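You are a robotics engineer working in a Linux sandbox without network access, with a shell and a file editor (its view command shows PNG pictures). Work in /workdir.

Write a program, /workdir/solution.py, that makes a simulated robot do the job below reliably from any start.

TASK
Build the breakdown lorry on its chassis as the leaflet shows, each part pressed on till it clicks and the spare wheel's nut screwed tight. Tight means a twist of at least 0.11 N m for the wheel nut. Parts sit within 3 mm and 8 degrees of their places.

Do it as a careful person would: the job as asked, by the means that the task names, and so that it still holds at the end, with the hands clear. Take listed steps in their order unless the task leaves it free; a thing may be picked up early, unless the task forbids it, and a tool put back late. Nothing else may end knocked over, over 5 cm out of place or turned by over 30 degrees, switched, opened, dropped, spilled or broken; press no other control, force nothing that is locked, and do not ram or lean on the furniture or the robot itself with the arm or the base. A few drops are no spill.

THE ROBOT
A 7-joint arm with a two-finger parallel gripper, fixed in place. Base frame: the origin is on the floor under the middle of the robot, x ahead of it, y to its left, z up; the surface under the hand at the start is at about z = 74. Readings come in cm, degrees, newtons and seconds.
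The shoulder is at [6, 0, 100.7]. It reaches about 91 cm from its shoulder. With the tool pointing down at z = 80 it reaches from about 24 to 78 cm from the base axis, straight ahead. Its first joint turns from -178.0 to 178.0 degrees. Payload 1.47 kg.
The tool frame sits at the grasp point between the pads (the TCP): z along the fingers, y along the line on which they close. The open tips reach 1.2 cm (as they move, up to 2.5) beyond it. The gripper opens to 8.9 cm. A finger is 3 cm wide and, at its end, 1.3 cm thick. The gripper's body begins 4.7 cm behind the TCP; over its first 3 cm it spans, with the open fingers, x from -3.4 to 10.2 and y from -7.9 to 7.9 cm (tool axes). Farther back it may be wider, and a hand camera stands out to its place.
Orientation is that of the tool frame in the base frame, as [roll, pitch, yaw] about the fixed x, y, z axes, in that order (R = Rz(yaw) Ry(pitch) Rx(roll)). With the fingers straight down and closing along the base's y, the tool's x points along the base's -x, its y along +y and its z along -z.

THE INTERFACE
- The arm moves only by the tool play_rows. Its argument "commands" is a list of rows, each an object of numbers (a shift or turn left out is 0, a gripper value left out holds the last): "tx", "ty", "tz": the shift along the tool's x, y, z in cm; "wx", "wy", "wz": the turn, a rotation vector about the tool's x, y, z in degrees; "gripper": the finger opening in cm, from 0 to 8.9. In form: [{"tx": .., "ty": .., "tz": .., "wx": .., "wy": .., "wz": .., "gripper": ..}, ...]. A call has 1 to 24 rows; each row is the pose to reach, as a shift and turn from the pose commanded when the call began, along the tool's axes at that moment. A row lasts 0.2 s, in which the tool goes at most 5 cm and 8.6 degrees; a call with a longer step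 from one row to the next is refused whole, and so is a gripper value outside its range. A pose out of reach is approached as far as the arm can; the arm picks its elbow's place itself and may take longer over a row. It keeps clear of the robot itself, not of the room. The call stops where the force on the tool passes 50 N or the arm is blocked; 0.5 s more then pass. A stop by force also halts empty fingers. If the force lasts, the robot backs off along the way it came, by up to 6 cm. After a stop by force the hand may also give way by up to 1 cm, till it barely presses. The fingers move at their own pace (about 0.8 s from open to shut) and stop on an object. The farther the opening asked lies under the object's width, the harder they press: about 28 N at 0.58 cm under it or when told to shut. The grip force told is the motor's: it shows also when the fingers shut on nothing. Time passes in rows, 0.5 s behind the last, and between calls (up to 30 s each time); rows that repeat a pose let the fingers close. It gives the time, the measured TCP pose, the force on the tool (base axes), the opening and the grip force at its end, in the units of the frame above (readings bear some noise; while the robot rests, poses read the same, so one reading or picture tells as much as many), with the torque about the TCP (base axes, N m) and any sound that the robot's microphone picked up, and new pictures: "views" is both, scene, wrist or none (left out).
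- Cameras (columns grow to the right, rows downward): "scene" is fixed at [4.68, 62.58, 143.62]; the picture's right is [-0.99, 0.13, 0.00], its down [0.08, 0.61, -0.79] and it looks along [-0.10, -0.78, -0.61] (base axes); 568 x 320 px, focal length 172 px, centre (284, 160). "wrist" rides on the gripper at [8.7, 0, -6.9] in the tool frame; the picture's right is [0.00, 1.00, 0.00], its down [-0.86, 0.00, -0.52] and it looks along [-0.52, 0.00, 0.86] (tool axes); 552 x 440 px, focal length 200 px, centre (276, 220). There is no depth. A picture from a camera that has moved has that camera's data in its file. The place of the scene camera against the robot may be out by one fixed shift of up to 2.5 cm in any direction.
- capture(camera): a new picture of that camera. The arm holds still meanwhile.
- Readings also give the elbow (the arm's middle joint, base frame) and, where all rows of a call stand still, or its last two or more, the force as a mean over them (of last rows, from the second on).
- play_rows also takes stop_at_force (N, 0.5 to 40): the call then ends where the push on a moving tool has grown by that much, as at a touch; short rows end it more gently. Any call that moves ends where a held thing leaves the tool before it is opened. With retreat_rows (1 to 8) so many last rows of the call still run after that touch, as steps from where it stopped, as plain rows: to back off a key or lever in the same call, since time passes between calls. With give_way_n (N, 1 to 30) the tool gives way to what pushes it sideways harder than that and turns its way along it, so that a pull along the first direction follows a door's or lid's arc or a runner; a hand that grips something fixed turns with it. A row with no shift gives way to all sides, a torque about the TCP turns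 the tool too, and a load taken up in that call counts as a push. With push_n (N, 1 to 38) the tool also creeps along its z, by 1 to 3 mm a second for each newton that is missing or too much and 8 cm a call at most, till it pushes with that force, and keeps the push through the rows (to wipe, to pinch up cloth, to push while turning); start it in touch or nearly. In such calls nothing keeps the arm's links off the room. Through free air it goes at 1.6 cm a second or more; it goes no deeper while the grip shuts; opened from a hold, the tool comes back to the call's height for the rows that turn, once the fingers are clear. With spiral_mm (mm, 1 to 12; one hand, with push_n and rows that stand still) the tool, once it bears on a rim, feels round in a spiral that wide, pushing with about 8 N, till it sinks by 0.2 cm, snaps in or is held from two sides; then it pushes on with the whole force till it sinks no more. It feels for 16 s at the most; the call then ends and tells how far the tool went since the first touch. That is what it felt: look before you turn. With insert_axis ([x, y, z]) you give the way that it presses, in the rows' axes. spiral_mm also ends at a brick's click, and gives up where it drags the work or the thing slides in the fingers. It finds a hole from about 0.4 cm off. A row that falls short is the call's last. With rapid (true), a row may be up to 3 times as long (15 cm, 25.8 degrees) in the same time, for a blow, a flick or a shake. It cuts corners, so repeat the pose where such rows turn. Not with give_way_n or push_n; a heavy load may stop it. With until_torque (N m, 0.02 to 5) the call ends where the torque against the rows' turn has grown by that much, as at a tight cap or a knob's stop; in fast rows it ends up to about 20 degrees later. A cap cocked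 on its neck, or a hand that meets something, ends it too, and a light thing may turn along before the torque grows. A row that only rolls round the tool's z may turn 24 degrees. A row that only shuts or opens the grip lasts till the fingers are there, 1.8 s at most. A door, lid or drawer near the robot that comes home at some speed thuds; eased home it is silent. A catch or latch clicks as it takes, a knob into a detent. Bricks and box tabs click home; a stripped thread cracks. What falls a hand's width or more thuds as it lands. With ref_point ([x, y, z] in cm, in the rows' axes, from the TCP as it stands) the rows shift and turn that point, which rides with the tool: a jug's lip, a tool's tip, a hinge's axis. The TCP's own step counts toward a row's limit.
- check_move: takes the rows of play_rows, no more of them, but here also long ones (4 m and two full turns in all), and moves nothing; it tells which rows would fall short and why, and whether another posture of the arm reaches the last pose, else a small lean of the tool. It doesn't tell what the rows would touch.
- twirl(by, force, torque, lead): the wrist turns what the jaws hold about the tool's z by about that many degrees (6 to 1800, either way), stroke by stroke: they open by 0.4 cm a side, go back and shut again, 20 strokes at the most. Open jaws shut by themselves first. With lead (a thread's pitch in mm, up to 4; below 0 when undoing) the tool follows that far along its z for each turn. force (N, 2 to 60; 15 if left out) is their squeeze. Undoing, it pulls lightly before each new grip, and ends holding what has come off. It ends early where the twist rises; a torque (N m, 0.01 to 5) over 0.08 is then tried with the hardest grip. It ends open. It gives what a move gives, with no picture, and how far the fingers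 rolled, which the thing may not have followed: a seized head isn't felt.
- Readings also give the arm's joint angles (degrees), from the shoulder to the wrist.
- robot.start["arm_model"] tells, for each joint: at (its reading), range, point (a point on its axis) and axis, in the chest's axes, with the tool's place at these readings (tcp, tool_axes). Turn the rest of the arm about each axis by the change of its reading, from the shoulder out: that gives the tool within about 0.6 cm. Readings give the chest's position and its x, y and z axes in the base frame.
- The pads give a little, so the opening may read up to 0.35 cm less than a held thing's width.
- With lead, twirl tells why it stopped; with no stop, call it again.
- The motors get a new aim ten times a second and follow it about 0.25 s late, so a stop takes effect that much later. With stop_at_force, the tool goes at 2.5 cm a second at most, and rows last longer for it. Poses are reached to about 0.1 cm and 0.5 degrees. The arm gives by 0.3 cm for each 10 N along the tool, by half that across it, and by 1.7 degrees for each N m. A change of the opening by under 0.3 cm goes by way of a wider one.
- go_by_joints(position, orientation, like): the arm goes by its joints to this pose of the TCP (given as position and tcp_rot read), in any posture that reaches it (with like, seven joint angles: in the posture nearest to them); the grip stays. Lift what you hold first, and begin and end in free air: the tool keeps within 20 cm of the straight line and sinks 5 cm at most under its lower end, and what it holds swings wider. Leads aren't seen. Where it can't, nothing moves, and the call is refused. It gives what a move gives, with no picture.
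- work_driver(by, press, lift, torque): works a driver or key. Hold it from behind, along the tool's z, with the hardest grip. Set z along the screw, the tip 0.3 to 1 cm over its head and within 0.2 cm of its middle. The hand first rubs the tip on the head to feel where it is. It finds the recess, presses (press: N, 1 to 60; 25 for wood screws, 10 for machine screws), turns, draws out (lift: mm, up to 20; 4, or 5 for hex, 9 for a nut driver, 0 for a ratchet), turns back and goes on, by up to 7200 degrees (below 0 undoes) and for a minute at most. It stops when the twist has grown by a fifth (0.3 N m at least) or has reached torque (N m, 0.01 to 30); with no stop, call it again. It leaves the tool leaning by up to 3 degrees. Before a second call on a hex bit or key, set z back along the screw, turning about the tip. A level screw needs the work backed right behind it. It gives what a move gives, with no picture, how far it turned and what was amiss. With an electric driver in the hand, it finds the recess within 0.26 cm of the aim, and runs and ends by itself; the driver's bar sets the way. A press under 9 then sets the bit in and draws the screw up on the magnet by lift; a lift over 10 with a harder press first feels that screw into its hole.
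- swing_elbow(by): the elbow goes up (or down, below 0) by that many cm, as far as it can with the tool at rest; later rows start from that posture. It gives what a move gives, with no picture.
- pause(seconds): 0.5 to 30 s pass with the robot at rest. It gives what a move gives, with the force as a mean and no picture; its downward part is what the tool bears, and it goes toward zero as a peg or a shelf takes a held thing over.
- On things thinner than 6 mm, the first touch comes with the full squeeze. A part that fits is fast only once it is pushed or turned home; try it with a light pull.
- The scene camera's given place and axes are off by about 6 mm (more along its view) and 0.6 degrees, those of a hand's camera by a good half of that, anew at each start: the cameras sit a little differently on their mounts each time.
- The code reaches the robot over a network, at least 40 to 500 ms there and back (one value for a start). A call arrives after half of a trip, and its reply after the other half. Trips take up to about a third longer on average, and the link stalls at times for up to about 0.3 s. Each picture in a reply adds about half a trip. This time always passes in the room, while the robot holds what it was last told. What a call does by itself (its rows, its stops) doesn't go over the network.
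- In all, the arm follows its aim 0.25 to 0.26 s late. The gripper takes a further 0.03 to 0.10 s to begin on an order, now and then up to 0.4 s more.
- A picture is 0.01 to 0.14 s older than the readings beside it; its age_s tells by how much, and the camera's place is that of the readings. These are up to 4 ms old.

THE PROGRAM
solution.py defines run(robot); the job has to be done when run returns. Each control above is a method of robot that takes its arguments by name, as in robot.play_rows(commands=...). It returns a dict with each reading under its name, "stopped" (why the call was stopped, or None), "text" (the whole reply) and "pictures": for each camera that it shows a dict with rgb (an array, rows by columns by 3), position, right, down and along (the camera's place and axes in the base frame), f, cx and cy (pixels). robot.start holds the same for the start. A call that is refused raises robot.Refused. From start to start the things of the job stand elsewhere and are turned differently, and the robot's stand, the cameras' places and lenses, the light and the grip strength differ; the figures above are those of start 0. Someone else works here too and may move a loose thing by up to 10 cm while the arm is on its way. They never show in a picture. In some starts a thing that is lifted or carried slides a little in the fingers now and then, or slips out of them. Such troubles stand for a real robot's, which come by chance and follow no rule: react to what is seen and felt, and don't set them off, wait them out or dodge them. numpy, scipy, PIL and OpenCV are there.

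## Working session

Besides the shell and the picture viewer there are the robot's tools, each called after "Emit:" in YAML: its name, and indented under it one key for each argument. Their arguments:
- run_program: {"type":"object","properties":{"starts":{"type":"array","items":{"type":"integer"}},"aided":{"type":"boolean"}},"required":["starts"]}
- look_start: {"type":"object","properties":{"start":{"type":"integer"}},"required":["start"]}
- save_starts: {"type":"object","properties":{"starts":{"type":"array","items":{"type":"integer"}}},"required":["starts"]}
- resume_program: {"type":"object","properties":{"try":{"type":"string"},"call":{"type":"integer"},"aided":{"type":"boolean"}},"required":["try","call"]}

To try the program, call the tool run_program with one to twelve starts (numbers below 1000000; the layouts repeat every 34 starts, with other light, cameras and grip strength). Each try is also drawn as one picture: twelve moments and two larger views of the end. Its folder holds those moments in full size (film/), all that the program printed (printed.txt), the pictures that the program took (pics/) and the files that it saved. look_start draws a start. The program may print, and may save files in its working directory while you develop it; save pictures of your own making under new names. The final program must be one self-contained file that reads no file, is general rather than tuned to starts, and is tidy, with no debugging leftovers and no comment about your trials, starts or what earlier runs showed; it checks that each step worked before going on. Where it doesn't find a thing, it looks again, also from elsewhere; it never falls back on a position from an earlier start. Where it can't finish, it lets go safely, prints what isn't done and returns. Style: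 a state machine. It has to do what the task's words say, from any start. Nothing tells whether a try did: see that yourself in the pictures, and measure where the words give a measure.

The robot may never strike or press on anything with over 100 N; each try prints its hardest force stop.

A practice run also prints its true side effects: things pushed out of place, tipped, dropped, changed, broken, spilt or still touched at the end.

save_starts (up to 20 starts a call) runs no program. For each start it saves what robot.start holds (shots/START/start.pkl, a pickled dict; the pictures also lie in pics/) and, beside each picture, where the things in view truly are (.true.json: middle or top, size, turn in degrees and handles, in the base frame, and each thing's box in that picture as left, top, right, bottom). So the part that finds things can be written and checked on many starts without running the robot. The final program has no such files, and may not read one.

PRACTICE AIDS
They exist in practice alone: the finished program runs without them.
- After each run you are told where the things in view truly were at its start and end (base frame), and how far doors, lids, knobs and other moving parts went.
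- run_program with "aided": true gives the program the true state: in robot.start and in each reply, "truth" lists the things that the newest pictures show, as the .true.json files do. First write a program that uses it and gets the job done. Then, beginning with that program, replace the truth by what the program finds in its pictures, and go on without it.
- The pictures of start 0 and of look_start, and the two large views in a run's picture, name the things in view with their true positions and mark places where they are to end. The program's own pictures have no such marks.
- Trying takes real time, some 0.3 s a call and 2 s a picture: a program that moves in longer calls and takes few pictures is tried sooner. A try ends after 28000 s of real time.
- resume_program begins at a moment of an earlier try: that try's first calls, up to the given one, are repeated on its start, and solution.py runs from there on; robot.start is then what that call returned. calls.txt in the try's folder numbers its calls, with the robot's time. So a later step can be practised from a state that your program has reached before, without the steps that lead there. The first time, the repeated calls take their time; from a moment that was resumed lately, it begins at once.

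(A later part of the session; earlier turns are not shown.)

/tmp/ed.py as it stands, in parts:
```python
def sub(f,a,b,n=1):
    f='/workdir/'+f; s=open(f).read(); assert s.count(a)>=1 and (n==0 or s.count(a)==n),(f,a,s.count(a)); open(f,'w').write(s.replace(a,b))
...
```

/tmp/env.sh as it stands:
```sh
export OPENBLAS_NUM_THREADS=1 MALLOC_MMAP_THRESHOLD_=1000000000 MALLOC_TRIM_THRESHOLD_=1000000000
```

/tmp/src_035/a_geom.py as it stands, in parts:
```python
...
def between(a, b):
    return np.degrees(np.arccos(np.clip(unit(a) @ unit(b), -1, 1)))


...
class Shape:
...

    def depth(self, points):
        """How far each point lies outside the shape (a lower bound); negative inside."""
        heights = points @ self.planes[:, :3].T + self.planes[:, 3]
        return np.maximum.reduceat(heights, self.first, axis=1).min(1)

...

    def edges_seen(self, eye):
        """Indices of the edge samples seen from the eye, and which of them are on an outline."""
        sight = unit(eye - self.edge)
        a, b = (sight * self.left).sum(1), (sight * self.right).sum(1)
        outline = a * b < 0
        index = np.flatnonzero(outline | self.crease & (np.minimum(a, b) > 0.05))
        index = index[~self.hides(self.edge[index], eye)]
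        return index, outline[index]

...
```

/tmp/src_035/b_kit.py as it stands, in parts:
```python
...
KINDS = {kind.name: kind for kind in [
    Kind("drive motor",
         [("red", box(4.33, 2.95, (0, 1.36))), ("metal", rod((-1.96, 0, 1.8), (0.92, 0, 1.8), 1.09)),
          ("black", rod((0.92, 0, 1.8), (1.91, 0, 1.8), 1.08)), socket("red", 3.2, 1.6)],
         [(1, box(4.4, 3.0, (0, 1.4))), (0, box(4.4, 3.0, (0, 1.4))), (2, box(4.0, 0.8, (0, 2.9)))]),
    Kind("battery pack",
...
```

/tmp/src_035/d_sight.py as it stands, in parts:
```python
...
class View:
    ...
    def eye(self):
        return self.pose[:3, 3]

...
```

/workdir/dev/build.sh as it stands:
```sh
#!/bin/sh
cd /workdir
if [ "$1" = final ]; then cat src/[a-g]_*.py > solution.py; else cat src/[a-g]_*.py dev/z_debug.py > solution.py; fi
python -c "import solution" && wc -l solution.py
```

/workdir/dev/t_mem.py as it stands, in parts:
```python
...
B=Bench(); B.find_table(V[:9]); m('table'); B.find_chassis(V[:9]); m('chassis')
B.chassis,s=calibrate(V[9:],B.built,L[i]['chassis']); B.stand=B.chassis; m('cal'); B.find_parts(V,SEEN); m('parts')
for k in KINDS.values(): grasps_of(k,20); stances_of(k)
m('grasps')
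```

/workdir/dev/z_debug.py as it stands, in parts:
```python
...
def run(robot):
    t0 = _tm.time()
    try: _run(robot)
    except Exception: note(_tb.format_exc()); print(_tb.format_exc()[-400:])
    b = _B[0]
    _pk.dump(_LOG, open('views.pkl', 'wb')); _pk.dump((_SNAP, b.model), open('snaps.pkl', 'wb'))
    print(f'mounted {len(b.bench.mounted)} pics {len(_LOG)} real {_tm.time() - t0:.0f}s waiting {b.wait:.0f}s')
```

Emit:
run_program:
  starts: [412,413]
  aided: true

```text
start 412: the program ran to its end; ended at 786 s after 209 calls; force stops 0; side effects: none; picture: runs/036_start412/film.png
truly, at the start (base frame, cm): spare wheel middle [40.1, 3.0, 75.0], turned 116.0 degrees; drive motor middle [39.8, 18.1, 75.4], turned 70.0 degrees; lorry bonnet middle [66.3, 40.5, 76.3], turned -90.0 degrees; front bumper middle [51.2, 41.4, 75.2], turned -176.0 degrees; dashboard middle [39.3, 40.3, 75.9], turned -61.0 degrees; lorry seat middle [40.1, 34.1, 76.0], turned 36.0 degrees; lorry seat middle [32.0, 23.9, 76.0], turned -157.0 degrees; lorry cab middle [63.6, 27.8, 78.1], turned -88.0 degrees; battery pack middle [47.0, 14.1, 75.3], turned -47.0 degrees; exhaust stack middle [48.0, -19.5, 78.3], turned -89.0 degrees; exhaust stack middle [48.0, -25.5, 78.3], turned -90.0 degrees; crane post middle [44.7, -11.8, 76.3], turned -162.0 degrees; crane jib middle [65.3, -33.9, 78.3], turned -88.0 degrees; light bar middle [40.2, -31.4, 74.9], turned 4.0 degrees; cab parts tray middle [57.0, 34.0, 74.6], turned -90.0 degrees
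truly, at the end (base frame, cm): spare wheel middle [40.1, 3.0, 75.0], turned 116.0 degrees; lorry bonnet middle [66.3, 40.5, 76.3], turned -90.0 degrees; front bumper middle [51.2, 41.4, 75.2], turned -176.0 degrees; dashboard middle [62.0, 7.7, 82.5], turned -90.0 degrees; lorry seat middle [40.1, 34.1, 76.0], turned 36.0 degrees; lorry seat middle [60.5, 4.9, 82.6], turned -90.0 degrees; lorry cab middle [63.6, 27.8, 78.1], turned -88.0 degrees; battery pack middle [62.0, 1.7, 81.9], turned -90.0 degrees; exhaust stack middle [48.0, -19.5, 78.3], turned -89.0 degrees; exhaust stack middle [48.0, -25.5, 78.3], turned -90.0 degrees; crane post middle [44.7, -11.8, 76.3], turned -162.0 degrees; crane jib middle [65.3, -33.9, 78.3], turned -88.0 degrees; light bar middle [40.2, -31.4, 74.9], turned 4.0 degrees; cab parts tray middle [57.0, 34.0, 74.6], turned -90.0 degrees; lorry chassis middle [62.0, 3.0, 78.9], turned -90.0 degrees
The seat has slid between the pads.
mounted 4 pics 84 real 606s waiting 381s

start 413: the program ran to its end; ended at 601 s after 162 calls; force stops 0; side effects: none; picture: runs/036_start413/film.png
truly, at the start (base frame, cm): spare wheel middle [32.9, -26.3, 75.0], turned -21.0 degrees; drive motor middle [55.0, 41.8, 75.8], turned -87.0 degrees; lorry bonnet middle [61.3, 40.5, 76.3], turned -90.0 degrees; front bumper middle [33.0, 35.6, 74.8], turned 59.0 degrees; dashboard middle [42.9, 27.9, 76.3], turned 6.0 degrees; lorry seat middle [33.4, 8.8, 76.0], turned 3.0 degrees; lorry seat middle [39.2, 8.7, 76.0], turned 54.0 degrees; lorry cab middle [58.6, 27.8, 78.1], turned -88.0 degrees; battery pack middle [40.7, -5.0, 75.3], turned -89.0 degrees; exhaust stack middle [43.0, -19.5, 78.3], turned -89.0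 degrees; exhaust stack middle [43.0, -25.5, 78.3], turned -90.0 degrees; crane post middle [59.6, -44.6, 76.3], turned 111.0 degrees; crane jib middle [34.4, -9.0, 77.9], turned 105.0 degrees; light bar middle [36.4, -44.8, 74.9], turned 153.0 degrees; wheel nut middle [34.5, -37.9, 74.7], turned -87.0 degrees; crane parts tray middle [52.0, -28.0, 74.6], turned -90.0 degrees
truly, at the end (base frame, cm): spare wheel middle [32.9, -26.3, 75.0], turned -21.0 degrees; drive motor middle [57.0, 13.0, 82.1], turned -90.0 degrees; lorry bonnet middle [61.3, 40.5, 76.3], turned -90.0 degrees; front bumper middle [33.0, 35.6, 74.8], turned 59.0 degrees; dashboard middle [57.0, 7.7, 82.5], turned -90.0 degrees; lorry seat middle [55.5, 4.9, 82.6], turned -90.0 degrees; lorry seat middle [38.8, 7.8, 76.0], turned 55.0 degrees; lorry cab middle [58.6, 27.8, 78.1], turned -88.0 degrees; battery pack middle [57.0, 1.7, 81.9], turned -90.0 degrees; crane jib middle [34.4, -9.0, 77.9], turned 105.0 degrees; light bar middle [36.4, -44.8, 74.9], turned 153.0 degrees; lorry chassis middle [57.0, 3.0, 78.9], turned -90.0 degrees; cab parts tray middle [52.0, 34.0, 74.6], turned -90.0 degrees; crane parts tray middle [52.0, -28.0, 74.6], turned -90.0 degrees
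The dashboard has slid between the pads.
mounted 4 pics 62 real 453s waiting 274s
```

```bash
cd /workdir; grep -h -A3 -B4 "DRAG" runs/036_start41*/trace.txt | grep -v "choose>\|^--\|drag>\|prepare>" | sed 's/  */ /g' | cut -c1-200
```

```text
joint angles: [6.2, -0.1, 9.2, 153.8, -109.2, 8.5, 47.5]
elbow: [11.25, 1.73, 129.81]
joints allow a turn about the tool's z of: [130.0
 DRAG battery pack [47. 14.12 75.31] -> [41.33 12.16 75.31] [[41.7, 12.3, 75.3]]
[28 141s] locate>prepare views 2 score 0.74 up 1.00 est-true [0.01 0. 0. ] -0.2 tilt 0 lead 198
joint angles: [-1.8, -10.5, 30.9, 165.2, -87.3, 14.1, 114.1]
elbow: [5.12, 2.78, 130.03]
joints allow a turn about the tool's z of: [60.
 DRAG drive motor [39.79 18.11 75.45] -> [34.49 15.29 75.45] [[38.3, 17.3, 75.4]]
[57 258s] locate>choose -drive motor +drive motor[38.26 17.29 75.44]up1.0s0.80
joint angles: [46.5, 10.1, 1.3, 141.9, -96.6, 8.9, 37.0]
elbow: [12.92, 7.6, 128.84]
joints allow a turn about the tool's z of: [130.0, -
 DRAG dashboard [39.33 40.29 75.93] -> [35.55 35.63 75.93] [[39.0, 40.2, 75.9]]
[95 402s] locate>choose -dashboard +dashboard[39.06 40.13 75.93]up1.0s0.83
joint angles: [13.7, -21.1, 43.6, 171.3, -56.1, 11.8, 111.6]
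elbow: [-1.73, 1.9, 129.11]
joints allow a turn about the tool's z of: 
 DRAG seat [32.04 23.94 75.99] -> [26.19 22.61 75.99] [[40.1, 34.1, 76.0], [29.9, 23.1, 75.1]]
[128 534s] locate>choose -seat +seat[29.91 23.05 75.07]up0.0s0.79
joint angles: [-43.1, -22.5, 50.8, 171.3, -52.6, 9.6, 59.1]
elbow: [2.95, 8.53, 128.84]
joints allow a turn about the tool's z of: [0.0, 
 DRAG battery pack [40.69 -4.98 75.31] -> [35.97 -1.27 75.31] [[37.0, -2.0, 75.3]]
[27 127s] locate>prepare views 2 score 0.77 up 1.00 est-true [-0.07 -0.04 -0. ] -0.1 tilt 0 lead 188
joint angles: [60.0, 30.4, -22.1, 123.1, -34.9, 0.5, 78.1]
elbow: [17.22, 15.4, 123.4]
joints allow a turn about the tool's z of: [18
 DRAG drive motor [55.02 41.77 75.85] -> [50.46 37.87 75.85] [[55.0, 41.8, 75.8]]
[56 229s] locate>choose -drive motor +drive motor[55.02 41.76 75.84]up1.0s0.69
joint angles: [20.2, 4.9, 16.6, 146.5, 88.3, 7.8, -19.7]
elbow: [12.64, 4.23, 129.44]
joints allow a turn about the tool's z of: [190.0
 DRAG dashboard [42.92 27.92 76.33] -> [41.89 25.65 76.33] [[44.6, 28.3, 75.2]]
[90 356s] locate>choose -dashboard +dashboard[44.62 28.2 75.2 ]up0.3s0.58
joint angles: [15.7, -16.8, -13.6, 169.8, 69.7, 21.1, -62.9]
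elbow: [2.95, -2.46, 130.42]
joints allow a turn about the tool's z of: [240.0
 DRAG seat [39.18 8.72 75.99] -> [34.97 4.45 75.99] [[33.4, 8.8, 76.0], [38.8, 7.8, 76.0]]
[139 536s] locate>prepare -seat +seat[38.75 7.78 75.99]up1.0s0.83 views 2 score 0.80 up 1.00 est-true [0.01 0.05 0. ] -0.9 tilt 0 lead 202
```

```bash
cd /workdir; . /tmp/env.sh; sh dev/build.sh final; awk 'length>130' solution.py; rm -rf /tmp/src_037; cp -r src /tmp/src_037; sh dev/build.sh
```

```text
2316 solution.py
2427 solution.py
```

Emit:
run_program:
  starts: [1001,1002,1003,1004,1005,1006,1007,1008,1009,1010,1011,1012]

```text
start 1001: the program ran to its end; ended at 1086 s after 348 calls; force stops 0; side effects: none; picture: runs/037_start1001/film.png
truly, at the start (base frame, cm): spare wheel middle [34.1, -24.4, 75.0], turned 90.0 degrees; drive motor middle [42.4, 16.8, 75.8], turned 172.0 degrees; lorry bonnet middle [61.3, 30.5, 76.3], turned -90.0 degrees; front bumper middle [44.2, 31.3, 75.2], turned -164.0 degrees; dashboard middle [33.7, 10.4, 75.9], turned 19.0 degrees; lorry seat middle [46.6, 6.8, 76.0], turned 110.0 degrees; lorry seat middle [34.6, 31.2, 76.0], turned -55.0 degrees; lorry cab middle [58.6, 17.8, 78.1], turned -88.0 degrees; battery pack middle [34.3, 1.3, 75.3], turned 1.0 degrees; exhaust stack middle [43.0, -29.5, 78.3], turned -89.0 degrees; exhaust stack middle [43.0, -35.5, 78.3], turned -90.0 degrees; crane post middle [29.9, -34.0, 76.3], turned 124.0 degrees; crane jib middle [31.7, -41.8, 77.9], turned -138.0 degrees; light bar middle [43.9, -15.5, 74.9], turned -1.0 degrees; wheel nut middle [39.6, -53.9, 74.7], turned -17.0 degrees; crane parts tray middle [52.0, -38.0, 74.6], turned -90.0 degrees
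truly, at the end (base frame, cm): spare wheel middle [57.0, -14.1, 81.6], turned 108.0 degrees; lorry bonnet middle [56.9, 3.0, 82.5], turned -90.0 degrees; front bumper middle [56.9, 7.7, 81.4], turned -90.0 degrees; lorry seat middle [58.4, -5.1, 82.6], turned -90.0 degrees; lorry cab middle [57.0, -3.7, 84.3], turned -90.0 degrees; battery pack middle [57.0, -8.3, 81.9], turned 90.0 degrees; exhaust stack middle [60.0, -8.0, 84.5], turned -89.0 degrees; exhaust stack middle [54.0, -8.0, 84.5], turned -91.0 degrees; crane post middle [57.0, -20.3, 82.9], turned 90.0 degrees; crane jib middle [57.0, -21.6, 88.5], turned -90.0 degrees; light bar middle [57.0, -2.9, 88.4], turned 90.0 degrees; wheel nut middle [57.0, -14.1, 83.4], turned -18.0 degrees; lorry chassis middle [57.0, -7.0, 78.9], turned -90.0 degrees; lorry leaflet middle [87.7, -8.6, 87.3], turned -92.0 degrees; crane parts tray middle [52.0, -38.0, 74.6], turned -90.0 degrees; cab parts tray middle [52.0, 24.0, 74.6], turned -90.0 degrees
The lorry is built.
mounted 15 pics 125 real 1393s waiting 639s

start 1002: the program ran to its end; ended at 1218 s after 375 calls; force stops 0; side effects: none; picture: runs/037_start1002/film.png
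truly, at the start (base frame, cm): spare wheel middle [39.2, 34.7, 75.0], turned 121.0 degrees; drive motor middle [33.1, 51.3, 75.4], turned -97.0 degrees; lorry bonnet middle [61.3, 65.5, 76.3], turned -90.0 degrees; front bumper middle [42.7, 58.1, 75.2], turned -165.0 degrees; dashboard middle [36.0, 58.2, 75.9], turned -155.0 degrees; lorry seat middle [41.7, 42.5, 76.0], turned -77.0 degrees; lorry seat middle [44.1, 25.6, 76.0], turned 7.0 degrees; lorry cab middle [58.6, 52.8, 78.1], turned -88.0 degrees; battery pack middle [33.7, 42.9, 75.3], turned -130.0 degrees; exhaust stack middle [43.0, 5.5, 78.3], turned -89.0 degrees; exhaust stack middle [43.0, -0.5, 78.3], turned -90.0 degrees; crane post middle [36.3, 13.2, 76.3], turned -153.0 degrees; crane jib middle [67.8, -14.9, 77.9], turned 176.0 degrees; light bar middle [33.1, -0.7, 74.9], turned 140.0 degrees; wheel nut middle [44.2, -20.2, 74.7], turned 54.0 degrees; lorry chassis middle [57.0, 28.0, 78.9], turned -90.0 degrees
truly, at the end (base frame, cm): spare wheel middle [57.0, 20.9, 81.6], turned 117.0 degrees; lorry bonnet middle [57.0, 38.0, 82.5], turned -90.0 degrees; front bumper middle [57.0, 42.8, 81.4], turned -90.0 degrees; dashboard middle [57.0, 32.8, 82.5], turned -90.0 degrees; lorry cab middle [57.0, 31.3, 84.3], turned -90.0 degrees; battery pack middle [57.0, 26.7, 81.9], turned -90.0 degrees; exhaust stack middle [60.0, 27.0, 84.5], turned -90.0 degrees; exhaust stack middle [54.0, 27.0, 84.5], turned -91.0 degrees; crane post middle [56.9, 14.7, 82.9], turned -90.0 degrees; crane jib middle [56.9, 13.4, 88.5], turned -90.0 degrees; light bar middle [57.0, 32.1, 88.4], turned -90.0 degrees; wheel nut middle [57.0, 20.9, 83.4], turned 60.0 degrees; lorry chassis middle [57.0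, 28.0, 78.9], turned -90.0 degrees; lorry leaflet middle [88.3, 29.7, 87.3], turned -91.0 degrees; crane parts tray middle [52.0, -3.0, 74.6], turned -90.0 degrees; cab parts tray middle [52.0, 59.0, 74.6], turned -90.0 degrees
The lorry is built.
mounted 15 pics 132 real 1527s waiting 704s

start 1003: the program ran to its end; ended at 1154 s after 334 calls; force stops 0; side effects: none; picture: runs/037_start1003/film.png
truly, at the start (base frame, cm): spare wheel middle [45.0, -1.5, 75.0], turned -21.0 degrees; drive motor middle [36.2, 24.4, 75.4], turned -152.0 degrees; lorry bonnet middle [61.3, 40.5, 76.3], turned -90.0 degrees; front bumper middle [35.3, 38.1, 74.8], turned -168.0 degrees; dashboard middle [48.9, 41.5, 76.3], turned 2.0 degrees; lorry seat middle [39.6, 11.3, 76.0], turned 174.0 degrees; lorry seat middle [40.6, 16.0, 76.0], turned -61.0 degrees; lorry cab middle [58.6, 27.8, 78.1], turned -88.0 degrees; battery pack middle [43.8, 40.3, 75.7], turned 151.0 degrees; exhaust stack middle [43.0, -19.5, 78.3], turned -89.0 degrees; exhaust stack middle [43.0, -25.5, 78.3], turned -90.0 degrees; crane post middle [56.5, -44.1, 76.3], turned 164.0 degrees; crane jib middle [68.4, -42.2, 77.9], turned -101.0 degrees; light bar middle [61.0, -21.2, 75.3], turned 0.0 degrees; wheel nut middle [52.5, -37.3, 75.1], turned 10.0 degrees; lorry chassis middle [57.0, 3.0, 78.9], turned -90.0 degrees
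truly, at the end (base frame, cm): spare wheel middle [56.9, -4.1, 81.6], turned 2.0 degrees; lorry bonnet middle [56.9, 13.0, 82.5], turned -90.0 degrees; front bumper middle [56.9, 17.7, 81.4], turned -90.0 degrees; lorry seat middle [55.5, 4.9, 82.6], turned -89.0 degrees; lorry cab middle [57.0, 6.3, 84.3], turned -90.0 degrees; battery pack middle [57.0, 1.7, 81.9], turned 90.0 degrees; exhaust stack middle [54.0, 2.0, 84.5], turned -89.0 degrees; exhaust stack middle [60.0, 2.0, 84.5], turned -90.0 degrees; crane post middle [57.0, -10.3, 82.9], turned 90.0 degrees; crane jib middle [57.0, -11.7, 88.5], turned -90.0 degrees; light bar middle [57.0, 7.1, 88.4], turned 90.0 degrees; wheel nut middle [57.0, -4.1, 83.4], turned 21.0 degrees; lorry chassis middle [57.0, 3.0, 78.9], turned -90.0 degrees; lorry leaflet middle [88.4, 7.6, 87.3], turned -93.0 degrees; crane parts tray middle [52.0, -28.0, 74.6], turned -90.0 degrees; cab parts tray middle [52.0, 34.0, 74.6], turned -90.0 degrees
The lorry is built.
mounted 15 pics 124 real 1419s waiting 660s

start 1004: the program ran to its end; ended at 1270 s after 370 calls; force stops 0; side effects: none; picture: runs/037_start1004/film.png
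truly, at the start (base frame, cm): spare wheel middle [51.4, -58.5, 75.0], turned 113.0 degrees; drive motor middle [50.4, 2.0, 75.4], turned 11.0 degrees; lorry bonnet middle [38.1, 22.8, 75.9], turned -143.0 degrees; front bumper middle [48.7, 25.2, 75.2], turned 21.0 degrees; dashboard middle [53.9, 26.5, 76.3], turned 2.0 degrees; lorry seat middle [37.5, -10.0, 76.0], turned -12.0 degrees; lorry seat middle [38.3, -15.3, 76.0], turned 139.0 degrees; lorry cab middle [38.4, 5.4, 77.7], turned 125.0 degrees; battery pack middle [49.0, -12.6, 75.3], turned -105.0 degrees; exhaust stack middle [48.0, -34.5, 78.3], turned -89.0 degrees; exhaust stack middle [48.0, -40.5, 78.3], turned -90.0 degrees; crane post middle [40.5, -40.9, 76.3], turned 2.0 degrees; crane jib middle [46.2, -25.9, 77.9], turned 21.0 degrees; light bar middle [62.5, -51.3, 75.3], turned 97.0 degrees; wheel nut middle [56.8, -48.0, 75.1], turned -90.0 degrees; lorry chassis middle [62.0, -12.0, 78.9], turned -90.0 degrees
truly, at the end (base frame, cm): spare wheel middle [61.9, -19.1, 81.6], turned 116.0 degrees; lorry bonnet middle [62.0, -2.0, 82.5], turned -90.0 degrees; front bumper middle [62.0, 2.7, 81.4], turned -90.0 degrees; lorry seat middle [60.5, -10.1, 82.6], turned -90.0 degrees; lorry cab middle [62.0, -8.7, 84.3], turned -90.0 degrees; battery pack middle [62.0, -13.3, 81.9], turned -90.0 degrees; exhaust stack middle [59.0, -13.0, 84.5], turned -90.0 degrees; exhaust stack middle [65.0, -13.0, 84.5], turned -91.0 degrees; crane post middle [61.9, -25.3, 82.9], turned 90.0 degrees; crane jib middle [61.9, -26.7, 88.5], turned -90.0 degrees; light bar middle [62.0, -7.9, 88.4], turned 90.0 degrees; wheel nut middle [61.9, -19.1, 83.4], turned -88.0 degrees; lorry chassis middle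 [62.0, -12.0, 78.9], turned -90.0 degrees; lorry leaflet middle [93.3, -10.5, 87.3], turned -87.0 degrees; crane parts tray middle [57.0, -43.0, 74.6], turned -90.0 degrees; cab parts tray middle [57.0, 19.0, 74.6], turned -90.0 degrees
The crane post has slid between the pads.
The lorry is built.
mounted 15 pics 130 real 1529s waiting 730s

start 1005: the program ran to its end; ended at 1302 s after 383 calls; force stops 0; side effects: none; picture: runs/037_start1005/film.png
truly, at the start (base frame, cm): spare wheel middle [49.5, -3.4, 75.0], turned -1.0 degrees; drive motor middle [60.0, 46.8, 75.8], turned -87.0 degrees; lorry bonnet middle [66.3, 45.5, 76.3], turned -90.0 degrees; front bumper middle [38.2, 25.3, 74.8], turned -121.0 degrees; dashboard middle [41.8, 42.9, 74.8], turned 175.0 degrees; lorry seat middle [62.2, 60.3, 76.0], turned -93.0 degrees; lorry seat middle [51.1, 34.4, 76.4], turned 88.0 degrees; lorry cab middle [63.6, 32.8, 78.1], turned -88.0 degrees; battery pack middle [38.3, 39.9, 75.3], turned 2.0 degrees; exhaust stack middle [48.0, -14.5, 78.3], turned -89.0 degrees; exhaust stack middle [48.0, -20.5, 78.3], turned -90.0 degrees; crane post middle [42.0, -2.7, 76.3], turned 100.0 degrees; crane jib middle [34.9, -29.6, 77.9], turned 163.0 degrees; light bar middle [66.0, -16.2, 75.3], turned 0.0 degrees; wheel nut middle [41.2, -24.3, 74.7], turned 87.0 degrees; lorry chassis middle [62.0, 8.0, 78.9], turned -90.0 degrees
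truly, at the end (base frame, cm): spare wheel middle [62.0, 0.9, 81.6], turned -70.0 degrees; lorry bonnet middle [62.0, 17.9, 82.5], turned -90.0 degrees; front bumper middle [62.0, 22.7, 81.4], turned -89.0 degrees; lorry seat middle [60.5, 9.8, 82.6], turned -90.0 degrees; lorry cab middle [62.0, 11.2, 84.3], turned -90.0 degrees; battery pack middle [62.0, 6.6, 81.9], turned -90.0 degrees; exhaust stack middle [59.0, 6.9, 84.5], turned -91.0 degrees; exhaust stack middle [65.0, 6.9, 84.5], turned -90.0 degrees; crane post middle [62.0, -5.4, 82.9], turned 90.0 degrees; crane jib middle [62.0, -6.7, 88.5], turned -90.0 degrees; light bar middle [62.0, 12.0, 88.4], turned 90.0 degrees; wheel nut middle [62.0, 0.8, 83.4], turned 64.0 degrees; lorry chassis middle [62.0, 7.9, 78.9], turned -90.0 degrees; lorry leaflet middle [93.7, 11.5, 87.3], turned -87.0 degrees; crane parts tray middle [57.0, -23.0, 74.6], turned -90.0 degrees; cab parts tray middle [57.0, 39.0, 74.6], turned -90.0 degrees
The battery pack has slid between the pads.
The seat has slid between the pads.
The lorry is built.
mounted 15 pics 138 real 1577s waiting 802s

start 1006: the program ran to its end; ended at 1232 s after 376 calls; force stops 0; side effects: none; picture: runs/037_start1006/film.png
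truly, at the start (base frame, cm): spare wheel middle [44.7, -22.6, 75.0], turned 128.0 degrees; drive motor middle [43.6, 21.8, 75.4], turned -143.0 degrees; lorry bonnet middle [71.3, 30.5, 76.3], turned -90.0 degrees; front bumper middle [54.7, 27.0, 75.2], turned -43.0 degrees; dashboard middle [44.1, 41.0, 75.9], turned -72.0 degrees; lorry seat middle [56.7, 43.1, 76.0], turned -29.0 degrees; lorry seat middle [47.1, -7.3, 76.0], turned 11.0 degrees; lorry cab middle [68.6, 17.8, 78.1], turned -88.0 degrees; battery pack middle [38.3, 30.3, 75.3], turned 132.0 degrees; exhaust stack middle [53.0, -29.7, 78.3], turned -89.0 degrees; exhaust stack middle [53.1, -35.7, 78.3], turned -89.0 degrees; crane post middle [43.5, -46.9, 76.3], turned -116.0 degrees; crane jib middle [68.3, -47.0, 78.3], turned -177.0 degrees; light bar middle [71.0, -31.3, 75.3], turned 0.0 degrees; wheel nut middle [52.4, -39.6, 75.1], turned -109.0 degrees; crane parts tray middle [62.1, -38.2, 74.6], turned -90.0 degrees
truly, at the end (base frame, cm): spare wheel middle [66.9, -14.1, 81.6], turned 140.0 degrees; lorry bonnet middle [67.0, 3.0, 82.5], turned -90.0 degrees; front bumper middle [67.0, 7.7, 81.4], turned -90.0 degrees; lorry cab middle [67.0, -3.7, 84.3], turned -90.0 degrees; battery pack middle [67.0, -8.3, 81.9], turned 90.0 degrees; exhaust stack middle [70.0, -8.0, 84.5], turned -89.0 degrees; exhaust stack middle [64.0, -8.0, 84.5], turned -91.0 degrees; crane post middle [66.9, -20.3, 82.9], turned -90.0 degrees; crane jib middle [66.9, -21.7, 88.5], turned -90.0 degrees; light bar middle [67.0, -2.9, 88.4], turned -91.0 degrees; wheel nut middle [66.9, -14.1, 83.4], turned -26.0 degrees; lorry chassis middle [67.0, -7.0, 78.9], turned -90.0 degrees; lorry leaflet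 middle [98.3, -8.8, 87.3], turned -94.0 degrees; crane parts tray middle [62.1, -38.2, 74.6], turned -90.0 degrees; cab parts tray middle [62.0, 24.0, 74.6], turned -90.0 degrees
The lorry is built.
mounted 15 pics 137 real 1525s waiting 777s

start 1007: the program ran to its end; ended at 1180 s after 345 calls; force stops 0; side effects: none; picture: runs/037_start1007/film.png
truly, at the start (base frame, cm): spare wheel middle [29.1, -17.6, 75.0], turned -120.0 degrees; drive motor middle [42.9, 33.4, 75.8], turned -176.0 degrees; lorry bonnet middle [61.3, 40.5, 76.3], turned -90.0 degrees; front bumper middle [33.1, 14.4, 74.8], turned -67.0 degrees; dashboard middle [45.1, 43.0, 76.3], turned -169.0 degrees; lorry seat middle [33.0, 27.6, 76.0], turned -3.0 degrees; lorry seat middle [35.4, 36.8, 76.0], turned -136.0 degrees; lorry cab middle [58.6, 27.8, 78.1], turned -88.0 degrees; battery pack middle [41.5, 10.5, 75.3], turned -23.0 degrees; exhaust stack middle [43.0, -19.5, 78.3], turned -89.0 degrees; exhaust stack middle [43.0, -25.5, 78.3], turned -90.0 degrees; crane post middle [55.6, -43.2, 76.3], turned -50.0 degrees; crane jib middle [60.4, -33.8, 78.3], turned -88.0 degrees; light bar middle [43.7, 2.5, 74.9], turned -45.0 degrees; wheel nut middle [41.9, -44.3, 74.7], turned 34.0 degrees; crane parts tray middle [52.0, -28.0, 74.6], turned -90.0 degrees
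truly, at the end (base frame, cm): spare wheel middle [57.0, -4.1, 81.6], turned -104.0 degrees; lorry bonnet middle [57.0, 13.0, 82.5], turned -90.0 degrees; front bumper middle [57.0, 17.8, 81.4], turned -90.0 degrees; lorry seat middle [55.5, 4.9, 82.6], turned -90.0 degrees; lorry cab middle [57.0, 6.3, 84.3], turned -90.0 degrees; battery pack middle [57.0, 1.7, 81.9], turned -90.0 degrees; exhaust stack middle [60.0, 2.0, 84.5], turned -89.0 degrees; exhaust stack middle [54.0, 2.0, 84.5], turned -90.0 degrees; crane post middle [57.0, -10.3, 82.9], turned -90.0 degrees; crane jib middle [57.0, -11.6, 88.5], turned -90.0 degrees; light bar middle [57.0, 7.1, 88.4], turned 90.0 degrees; wheel nut middle [57.0, -4.1, 83.4], turned 31.0 degrees; lorry chassis middle [57.0, 3.0, 78.9], turned -90.0 degrees; lorry leaflet middle [88.5, 10.6, 87.3], turned -88.0 degrees; crane parts tray middle [52.0, -28.0, 74.6], turned -90.0 degrees; cab parts tray middle [52.0, 34.0, 74.6], turned -90.0 degrees
The seat has slid between the pads.
The cab has slid between the pads.
The bumper has slid between the pads.
The bonnet has slid between the pads.
The lorry is built.
mounted 15 pics 125 real 1462s waiting 733s

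start 1008: the program did not end by itself; ended at 1090 s after 341 calls; force stops 0; side effects: none; picture: runs/037_start1008/film.png
truly, at the start (base frame, cm): spare wheel middle [51.8, -17.0, 75.4], turned -87.0 degrees; drive motor middle [33.3, 43.9, 75.4], turned -99.0 degrees; lorry bonnet middle [61.3, 45.5, 76.3], turned -90.0 degrees; front bumper middle [40.2, 54.6, 74.8], turned 91.0 degrees; dashboard middle [31.1, 23.8, 75.9], turned -89.0 degrees; lorry seat middle [33.2, 30.8, 76.0], turned -117.0 degrees; lorry seat middle [39.9, -1.9, 76.0], turned 114.0 degrees; lorry cab middle [40.6, 8.2, 77.7], turned 77.0 degrees; battery pack middle [36.0, 16.8, 75.3], turned 10.0 degrees; exhaust stack middle [43.0, -14.5, 78.3], turned -89.0 degrees; exhaust stack middle [43.0, -20.5, 78.3], turned -90.0 degrees; crane post middle [34.2, -26.4, 76.3], turned -12.0 degrees; crane jib middle [57.8, -38.5, 77.9], turned 154.0 degrees; light bar middle [70.2, -31.7, 74.9], turned -27.0 degrees; wheel nut middle [32.6, -13.5, 74.7], turned -46.0 degrees; lorry chassis middle [57.0, 8.0, 78.9], turned -90.0 degrees
truly, at the end (base frame, cm): spare wheel middle [57.0, 0.9, 81.6], turned -126.0 degrees; lorry bonnet middle [56.9, 18.0, 82.5], turned -90.0 degrees; front bumper middle [56.9, 22.7, 81.4], turned -90.0 degrees; lorry cab middle [57.0, 11.3, 84.3], turned -90.0 degrees; battery pack middle [57.0, 6.7, 81.9], turned -90.0 degrees; exhaust stack middle [60.0, 7.0, 84.5], turned 0.0 degrees; exhaust stack middle [54.0, 7.0, 84.5], turned -90.0 degrees; crane post middle [57.0, -5.3, 82.9], turned -90.0 degrees; crane jib middle [57.8, -38.5, 77.9], turned 154.0 degrees; light bar middle [57.0, 12.1, 88.4], turned -90.0 degrees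; wheel nut middle [57.0, 0.9, 83.4], turned -40.0 degrees; lorry chassis middle [57.0, 8.0, 78.9], turned -90.0 degrees; crane parts tray middle [52.0, -23.0, 74.6], turned -90.0 degrees; lorry leaflet middle [89.3, 16.0, 87.3], turned -90.0 degrees
The battery pack has slid between the pads.
The bumper has slid between the pads.
The light bar has slid between the pads.
The exhaust stack has left the fingers.
The crane post has slid between the pads.

start 1009: the program ran to its end; ended at 1386 s after 398 calls; force stops 0; side effects: none; picture: runs/037_start1009/film.png
truly, at the start (base frame, cm): spare wheel middle [50.0, -46.1, 75.0], turned -106.0 degrees; drive motor middle [55.3, 16.4, 75.4], turned 5.0 degrees; lorry bonnet middle [71.3, 40.5, 76.3], turned -90.0 degrees; front bumper middle [47.5, 22.6, 74.8], turned -168.0 degrees; dashboard middle [52.8, 41.3, 76.3], turned 62.0 degrees; lorry seat middle [41.3, 36.4, 76.0], turned 74.0 degrees; lorry seat middle [51.1, 9.8, 76.0], turned 101.0 degrees; lorry cab middle [68.6, 27.8, 78.1], turned -88.0 degrees; battery pack middle [43.4, 7.8, 75.3], turned 44.0 degrees; exhaust stack middle [53.0, -19.5, 78.3], turned -89.0 degrees; exhaust stack middle [53.0, -25.5, 78.3], turned -90.0 degrees; crane post middle [46.6, -25.1, 76.3], turned 116.0 degrees; crane jib middle [70.4, -33.8, 78.3], turned -88.0 degrees; light bar middle [71.0, -21.2, 75.3], turned 0.0 degrees; wheel nut middle [49.2, -4.6, 74.7], turned -76.0 degrees; crane parts tray middle [62.0, -28.0, 74.6], turned -90.0 degrees
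truly, at the end (base frame, cm): spare wheel middle [67.0, -4.1, 81.6], turned -117.0 degrees; lorry bonnet middle [67.0, 13.0, 82.5], turned -90.0 degrees; front bumper middle [67.0, 17.8, 81.4], turned -90.0 degrees; dashboard middle [67.0, 7.8, 82.5], turned -90.0 degrees; lorry seat middle [65.5, 4.9, 82.6], turned -90.0 degrees; lorry cab middle [67.0, 6.3, 84.3], turned -90.0 degrees; battery pack middle [66.9, 1.7, 81.9], turned 90.0 degrees; exhaust stack middle [69.9, 2.0, 84.5], turned -89.0 degrees; exhaust stack middle [63.9, 2.0, 84.5], turned -91.0 degrees; crane post middle [66.9, -10.3, 82.9], turned 90.0 degrees; crane jib middle [66.9, -11.6, 88.5], turned -90.0 degrees; light bar middle [67.0, 7.1, 88.4], turned 90.0 degrees; wheel nut middle [66.9, -4.1, 83.4], turned -72.0 degrees; lorry chassis middle [66.9, 3.0, 78.9], turned -90.0 degrees; lorry leaflet middle [98.0, -0.1, 87.3], turned -93.0 degrees; crane parts tray middle [62.0, -28.0, 74.6], turned -90.0 degrees
The lorry is built.
mounted 15 pics 143 real 1591s waiting 828s

start 1010: the program ran to its end; ended at 1339 s after 407 calls; force stops 0; side effects: none; picture: runs/037_start1010/film.png
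truly, at the start (base frame, cm): spare wheel middle [34.6, 7.0, 75.0], turned -55.0 degrees; drive motor middle [31.1, 36.1, 75.4], turned -35.0 degrees; lorry bonnet middle [61.3, 40.5, 76.3], turned -90.0 degrees; front bumper middle [42.3, 39.2, 75.2], turned 2.0 degrees; dashboard middle [48.9, 41.5, 76.3], turned 2.0 degrees; lorry seat middle [45.1, 9.8, 76.0], turned -125.0 degrees; lorry seat middle [34.6, 28.3, 76.0], turned -132.0 degrees; lorry cab middle [58.6, 27.8, 78.1], turned -88.0 degrees; battery pack middle [44.5, 15.6, 75.3], turned 133.0 degrees; exhaust stack middle [43.0, -19.5, 78.3], turned -89.0 degrees; exhaust stack middle [43.0, -25.5, 78.3], turned -90.0 degrees; crane post middle [34.8, -46.0, 76.3], turned 8.0 degrees; crane jib middle [67.1, -40.9, 77.9], turned 176.0 degrees; light bar middle [54.9, -38.4, 75.3], turned 67.0 degrees; wheel nut middle [38.0, -10.8, 74.7], turned 124.0 degrees; lorry chassis middle [57.0, 3.0, 78.9], turned -90.0 degrees
truly, at the end (base frame, cm): spare wheel middle [56.9, -4.1, 81.6], turned -76.0 degrees; lorry bonnet middle [57.0, 13.0, 82.5], turned -90.0 degrees; front bumper middle [57.0, 17.7, 81.4], turned -90.0 degrees; lorry cab middle [56.9, 6.3, 84.3], turned -90.0 degrees; battery pack middle [56.9, 1.7, 81.9], turned 90.0 degrees; exhaust stack middle [59.9, 2.0, 84.5], turned -90.0 degrees; exhaust stack middle [53.9, 2.0, 84.5], turned -90.0 degrees; crane post middle [56.9, -10.3, 82.9], turned 90.0 degrees; crane jib middle [56.9, -11.7, 88.5], turned -90.0 degrees; light bar middle [56.9, 7.1, 88.4], turned 89.0 degrees; wheel nut middle [56.9, -4.1, 83.4], turned 145.0 degrees; lorry chassis middle [56.9, 3.0, 78.9], turned -90.0 degrees; lorry leaflet middle [89.0, 1.8,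 87.3], turned -88.0 degrees; crane parts tray middle [52.0, -28.0, 74.6], turned -90.0 degrees; cab parts tray middle [52.0, 34.0, 74.6], turned -90.0 degrees
The dashboard has slid between the pads.
The seat has slid between the pads.
The bonnet has slid between the pads.
The exhaust stack sits askew.
The lorry is built.
mounted 15 pics 145 real 1556s waiting 816s

start 1011: the program ran to its end; ended at 1424 s after 424 calls; force stops 0; side effects: none; picture: runs/037_start1011/film.png
truly, at the start (base frame, cm): spare wheel middle [40.8, -14.4, 75.0], turned -158.0 degrees; drive motor middle [42.1, 36.5, 75.8], turned -164.0 degrees; lorry bonnet middle [61.3, 35.5, 76.3], turned -90.0 degrees; front bumper middle [33.5, 32.9, 74.8], turned 144.0 degrees; dashboard middle [33.4, 19.4, 75.9], turned 140.0 degrees; lorry seat middle [42.7, 22.7, 76.4], turned -84.0 degrees; lorry seat middle [45.5, 2.2, 76.0], turned -128.0 degrees; lorry cab middle [58.6, 22.8, 78.1], turned -88.0 degrees; battery pack middle [46.2, 12.8, 75.3], turned 79.0 degrees; exhaust stack middle [43.0, -24.5, 78.3], turned -89.0 degrees; exhaust stack middle [43.0, -30.5, 78.3], turned -90.0 degrees; crane post middle [35.4, -36.7, 76.3], turned -138.0 degrees; crane jib middle [60.3, -38.9, 78.3], turned -88.0 degrees; light bar middle [61.0, -26.2, 75.3], turned 0.0 degrees; wheel nut middle [64.4, -49.3, 74.7], turned 33.0 degrees; crane parts tray middle [52.0, -33.0, 74.6], turned -90.0 degrees
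truly, at the end (base frame, cm): spare wheel middle [56.9, -9.1, 81.6], turned 145.0 degrees; lorry bonnet middle [56.9, 8.0, 82.5], turned -90.0 degrees; front bumper middle [56.9, 12.7, 81.4], turned -90.0 degrees; lorry cab middle [56.9, 1.3, 84.3], turned -90.0 degrees; battery pack middle [57.0, -3.3, 81.9], turned 90.0 degrees; exhaust stack middle [60.0, -3.0, 84.5], turned -89.0 degrees; exhaust stack middle [54.0, -3.0, 84.5], turned -91.0 degrees; crane post middle [57.0, -15.3, 82.9], turned -89.0 degrees; crane jib middle [57.0, -16.7, 88.5], turned -90.0 degrees; light bar middle [56.9, 2.1, 88.4], turned 90.0 degrees; wheel nut middle [57.0, -9.1, 83.4], turned 70.0 degrees; lorry chassis middle [57.0, -2.0, 78.9], turned -90.0 degrees; lorry leaflet middle [88.2, -0.3, 87.3], turned -91.0 degrees; crane parts tray middle [52.0, -33.0, 74.6], turned -90.0 degrees; cab parts tray middle [52.0, 29.0, 74.6], turned -90.0 degrees
The seat has slid between the pads.
The cab has left the fingers.
The cab has slid between the pads.
The cab has slid between the pads.
The lorry is built.
mounted 15 pics 151 real 1666s waiting 861s

start 1012: the program ran to its end; ended at 1315 s after 405 calls; force stops 0; side effects: none; picture: runs/037_start1012/film.png
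truly, at the start (base frame, cm): spare wheel middle [51.8, -37.0, 75.4], turned -87.0 degrees; drive motor middle [55.0, 26.8, 75.8], turned -87.0 degrees; lorry bonnet middle [61.3, 25.5, 76.3], turned -90.0 degrees; front bumper middle [35.2, 15.2, 74.8], turned -10.0 degrees; dashboard middle [46.7, 24.7, 76.3], turned 25.0 degrees; lorry seat middle [34.5, 27.3, 76.0], turned -116.0 degrees; lorry seat middle [46.7, 1.3, 76.0], turned -119.0 degrees; lorry cab middle [58.6, 12.8, 78.1], turned -88.0 degrees; battery pack middle [42.7, -4.6, 75.3], turned 131.0 degrees; exhaust stack middle [43.0, -34.5, 78.3], turned -89.0 degrees; exhaust stack middle [43.0, -40.5, 78.3], turned -90.0 degrees; crane post middle [45.1, -22.9, 76.3], turned -55.0 degrees; crane jib middle [34.5, -44.8, 77.9], turned -136.0 degrees; light bar middle [54.9, -51.2, 75.3], turned 99.0 degrees; wheel nut middle [35.6, -33.2, 74.7], turned -5.0 degrees; crane parts tray middle [52.0, -43.0, 74.6], turned -90.0 degrees
truly, at the end (base frame, cm): spare wheel middle [56.9, -19.1, 81.6], turned -83.0 degrees; lorry bonnet middle [56.9, -2.0, 82.5], turned -90.0 degrees; front bumper middle [56.9, 2.7, 81.4], turned -90.0 degrees; lorry cab middle [56.9, -8.7, 84.3], turned -90.0 degrees; battery pack middle [56.9, -13.3, 81.9], turned 90.0 degrees; exhaust stack middle [59.9, -13.0, 84.5], turned -90.0 degrees; exhaust stack middle [53.9, -13.0, 84.5], turned -91.0 degrees; crane post middle [57.0, -25.3, 82.9], turned -90.0 degrees; crane jib middle [57.0, -26.7, 88.5], turned -90.0 degrees; light bar middle [56.9, -7.9, 88.4], turned 90.0 degrees; wheel nut middle [56.9, -19.1, 83.4], turned 31.0 degrees; lorry chassis middle [56.9, -12.0, 78.9], turned -90.0 degrees; lorry leaflet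 middle [89.0, -12.2, 87.3], turned -88.0 degrees; crane parts tray middle [52.0, -43.0, 74.6], turned -90.0 degrees; cab parts tray middle [52.0, 19.0, 74.6], turned -90.0 degrees
The battery pack has left the fingers.
The light bar has slid between the pads.
The lorry is built.
mounted 15 pics 148 real 1589s waiting 732s
```

```bash
cd /workdir/runs/037_start1008; ls -la | head -20; tail -12 trace.txt | cut -c1-200; cat printed.txt | tail; tail -4 calls.txt; free -m; nproc; cat /sys/fs/cgroup/memory.max /sys/fs/cgroup/memory.events 2>/dev/null; ulimit -a | grep -i "mem\|cpu"; dmesg 2>/dev/null | tail -3; df -h /workdir /tmp | cat
```

```text
total 1732
drwxr-xr-x   4 agent agent    4096 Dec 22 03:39 .
drwxr-xr-x 172 agent agent    4096 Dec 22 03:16 ..
-rw-r--r--   1 agent agent    7410 Jan  1  1970 calls.txt
drwxr-xr-x   2 agent agent    4096 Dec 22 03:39 film
-rw-r--r--   1 agent agent 1591006 Jan  1  1970 film.png
drwxr-xr-x   2 agent agent   12288 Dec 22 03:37 pics
-rw-r--r--   1 agent agent     205 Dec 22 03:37 printed.txt
-rw-r--r--   1 agent agent  128633 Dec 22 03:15 solution.py
-rw-r--r--   1 agent agent    9423 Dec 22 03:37 trace.txt
     ! 317 press None snap [-1.9, 0.7, 4.0] [53.97, 6.16, 86.4] 
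[317 1031s] press>release off [-0.01 -0.03  0.05] F [-1.9, 0.7, 4.0]
[319 1036s] release>check_stack  shown 0.66
[320 1042s] check_stack>choose  foot -0.6
[320 1042s] choose>locate ==== crane post try 1
[323 1053s] locate>prepare  views 2 score 0.80 up 1.00  lead 84
[323 1053s] prepare>approach final True w 2.4 q 1.96 skew 0 lean 0 tip [0.   0.   2.05]
[330 1067s] approach>grip  above 0.76
[331 1068s] grip>lift gap 2.38 force 28.0 w 2.4
[334 1075s] align>press chassis [ 0.02 -0.03 -0.06]  hand 0.68 n749 SLID [0.  0.3 0. ] track 0.74
     ! 339 press stopped in row 13: the force on the tool changed snap [-0.9, 0.3, 0.5] [56.99, -5.3, 85.42] 
[339 1085s] press>release off [-0.03  0.03 -0.02] F [-0.9, 0.3, 0.5]
The battery pack has slid between the pads.
The bumper has slid between the pads.
The light bar has slid between the pads.
The exhaust stack has left the fingers.
The crane post has slid between the pads.
338 1081.8 s play_rows
339 1085.1 s play_rows
340 1086.8 s play_rows
341 1089.8 s play_rows
               total        used        free      shared  buff/cache   available
Mem:            3987         384        3056          13         796        3602
Swap:              0           0           0
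2
max locked memory           (kbytes, -l) 8192
max memory size             (kbytes, -m) unlimited
cpu time                   (seconds, -t) unlimited
virtual memory              (kbytes, -v) unlimited
Filesystem      Size  Used Avail Use% Mounted on
/dev/vda        252G   12G   70G  15% /
/dev/vda        252G   12G   70G  15% /
```

```bash
cd /workdir/dev; . /tmp/env.sh; python - <<'E'
exec(open('/tmp/ed.py').read())
between('src/a_geom.py','    def depth(self','    def edges_seen','''    def _heights(self, points):
        """The heights of points over all the planes, in batches that take little memory."""
        for batch in np.array_split(points, len(points) * len(self.planes) // 100_000 + 1):
            yield batch @ self.planes[:, :3].T + self.planes[:, 3]

    def depth(self, points):
        """How far each point lies outside the shape (a lower bound); negative inside."""
        return np.concatenate([np.maximum.reduceat(heights, self.first, axis=1).min(1) for heights in self._heights(points)])

    def contains(self, points):
        return self.depth(points) < 0

    def hides(self, points, eye, skin=0.012):
        """Which points the shape hides from the eye."""
        there, hidden = (self.planes[:, :3] @ eye + self.planes[:, 3] + skin).astype(np.float32), []
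        for heights in self._heights(points):
            here = (heights + skin).astype(np.float32)
            drop = here - there
            cut = here / np.where(np.abs(drop) < 1e-6, 1e-6, drop)
            enter = np.maximum.reduceat(np.where(drop > -1e-6, cut, 0), self.first, axis=1)
            leave = np.minimum.reduceat(np.where(drop > -1e-6, 1, cut), self.first, axis=1)
            hidden.append((np.maximum(enter, 0) < np.minimum(leave, 1)).any(1))
        return np.concatenate(hidden)

''')
sub('dev/z_debug.py',"waiting {b.wait:.0f}s')","waiting {b.wait:.0f}s rss {__import__(\"resource\").getrusage(0).ru_maxrss >> 10}')")
E
python s4.py; python - <<'E'
from lib import *
s=KINDS['cab'].shape; print(s.hides(np.zeros((0,3)),np.ones(3)*9),s.depth(np.zeros((0,3))))
E
sed -i 's/grasps_of(k,20)/grasps_of(k); mounting_grasps(k)/; s/B.find_parts(V,SEEN)/B.find_trays(V[:9]); B.find_parts(V,SEEN)/' t_mem.py; env -u MALLOC_MMAP_THRESHOLD_ -u MALLOC_TRIM_THRESHOLD_ python t_mem.py 037_start1001; cd ..; python dev/summ.py 037 all | cut -c1-190
```

```text
rss at import 93
rebuild peak 12 6.1900107860565186 (1344, 4) (13764, 3) (10722, 3) (10402, 3)
edges 7 0.2065422534942627
skin 6 0.15402793884277344
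rss 140
[] []
import 93 MB peak 92 now 2.7s
load 130 MB peak 97 now 2.8s
views 156 MB peak 156 now 3.2s
table 239 MB peak 220 now 5.0s
chassis 252 MB peak 252 now 10.2s
cal 260 MB peak 248 now 12.2s
parts 294 MB peak 294 now 32.4s
grasps 412 MB peak 411 now 76.9s
1001

1002
  bonnet: [180 554s] align>set_down chassis [0. 0. 0.] hand 0.78 n793 
1003

1004
  spare wheel: [203 644s] align>set_down chassis [0. 0. 0.] hand 0.92 n802 
1005
  seat: [92 320s] align>set_down chassis [0. 0. 0.] hand 0.63 n889 
  wheel nut: [239 749s] align>set_down chassis [0. 0. 0.] hand 0.62 n598 
1006
  wheel nut: [216 647s] align>set_down chassis [0. 0. 0.] hand 0.71 n489 
  crane jib: [346 1148s] align>set_down chassis [0. 0. 0.] hand 1.03 n687 
1007

1008
  exhaust stack:  ! 263 square_up None thud [0.5, 0.1, -0.2] [67.97, 6.33, 91.19] 
  exhaust stack:  ! 264 carry stopped in row 1: the held thing left the tool; None [-1.0, -0.4, -0.3] [67.97, 6.35, 91.1] LEFT 
  exhaust stack: [264 894s] carry RAISED Dropped() [ 0.4 32.9 7.5 81. -4.5 66.4 98.2] [67.97 6.35 91.1 ] spare 8.1 
  exhaust stack: [265 895s] dropped>look_round 
1009
  bumper: [162 541s] align>set_down chassis [0. 0. 0.] hand 0.83 n593 
  bonnet: [209 706s] align>set_down chassis [0. 0. 0.] hand 0.69 n791 
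1010
  battery pack: [25 123s] grip>choose gap 4.38 force 0.1 w None 
  exhaust stack: [316 1076s] check_stack>prepare foot -8.3 
  exhaust stack:  ! 327 lift None pop [0.2, -0.9, 0.4] [53.87, 1.23, 89.28] 
  crane jib: [377 1250s] align>set_down chassis [0. 0. 0.] hand 0.92 n657 
1011
  cab:  ! 134 carry stopped in row 9: the held thing left the tool; None [0.2, -1.9, -0.6] [57.82, 4.42, 93.42] LEFT 
  cab: [134 416s] carry RAISED Dropped() [-17.8 12.6 25.2 108. -7.8 61.2 10.3] [57.82 4.42 93.42] spare 17.0 
  cab: [135 417s] dropped>look_round 
  cab: [158 506s] align>set_down chassis [0. 0. 0.] hand 0.82 n894 SLID [0.07 0.02 3. ] 
  cab: [176 574s] align>set_down chassis [0. 0. 0.] hand 0.93 n843 
  wheel nut: [279 874s] align>set_down chassis [0. 0. 0.] hand 0.90 n634 
1012
  battery pack:  ! 28 carry stopped in row 1: the held thing left the tool; None [1.0, 0.2, 2.0] [42.94, -4.61, 81.03] LEFT 
  battery pack: [28 122s] carry RAISED Dropped() [-21.8 -1.9 15. 148.8 0.2 32.6 -48.1] [42.94 -4.61 81.03] spare 35.0 
  battery pack: [29 124s] dropped>look_round 
  battery pack: [51 209s] align>set_down chassis [0. 0. 0.] hand 0.85 n759 
  battery pack: [69 266s] align>set_down chassis [0. 0. 0.] hand 0.92 n666 
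cal 12 [0.63 0.68] ['0.62 1007 ', '0.63 1002 ', '0.64 1004 ', '0.65 1003 ', '0.66 1005 ']
score 198 [0.63 0.75] ['0.57 1009 spare wheel', '0.58 1002 spare wheel', '0.58 1006 spare wheel', '0.58 1010 spare wheel', '0.59 1001 bumper']
lead 198 [ 73. 216.] ['37 1004 bumper', '39 1010 bumper', '41 1002 bumper', '42 1008 bumper', '43 1004 crane post']
above 198 [0.56 0.71] ['0.09 1009 bumper', '0.51 1005 drive motor', '0.51 1005 exhaust stack', '0.52 1008 exhaust stack', '0.52 1009 spare wheel']
hand 220 [0.66 0.81] ['0.18 1008 exhaust stack', '0.44 1002 exhaust stack', '0.45 1008 exhaust stack', '0.46 1002 exhaust stack', '0.52 1010 exhaust stack']
track 191 [0.62 0.68] ['0.49 1002 exhaust stack', '0.54 1005 bonnet', '0.57 1007 bumper', '0.57 1008 wheel nut', '0.59 1002 crane post']
shown 179 [0.53 0.68] ['0.34 1002 battery pack', '0.38 1009 battery pack', '0.4 1004 battery pack', '0.43 1002 exhaust stack', '0.43 1007 battery pack']
```

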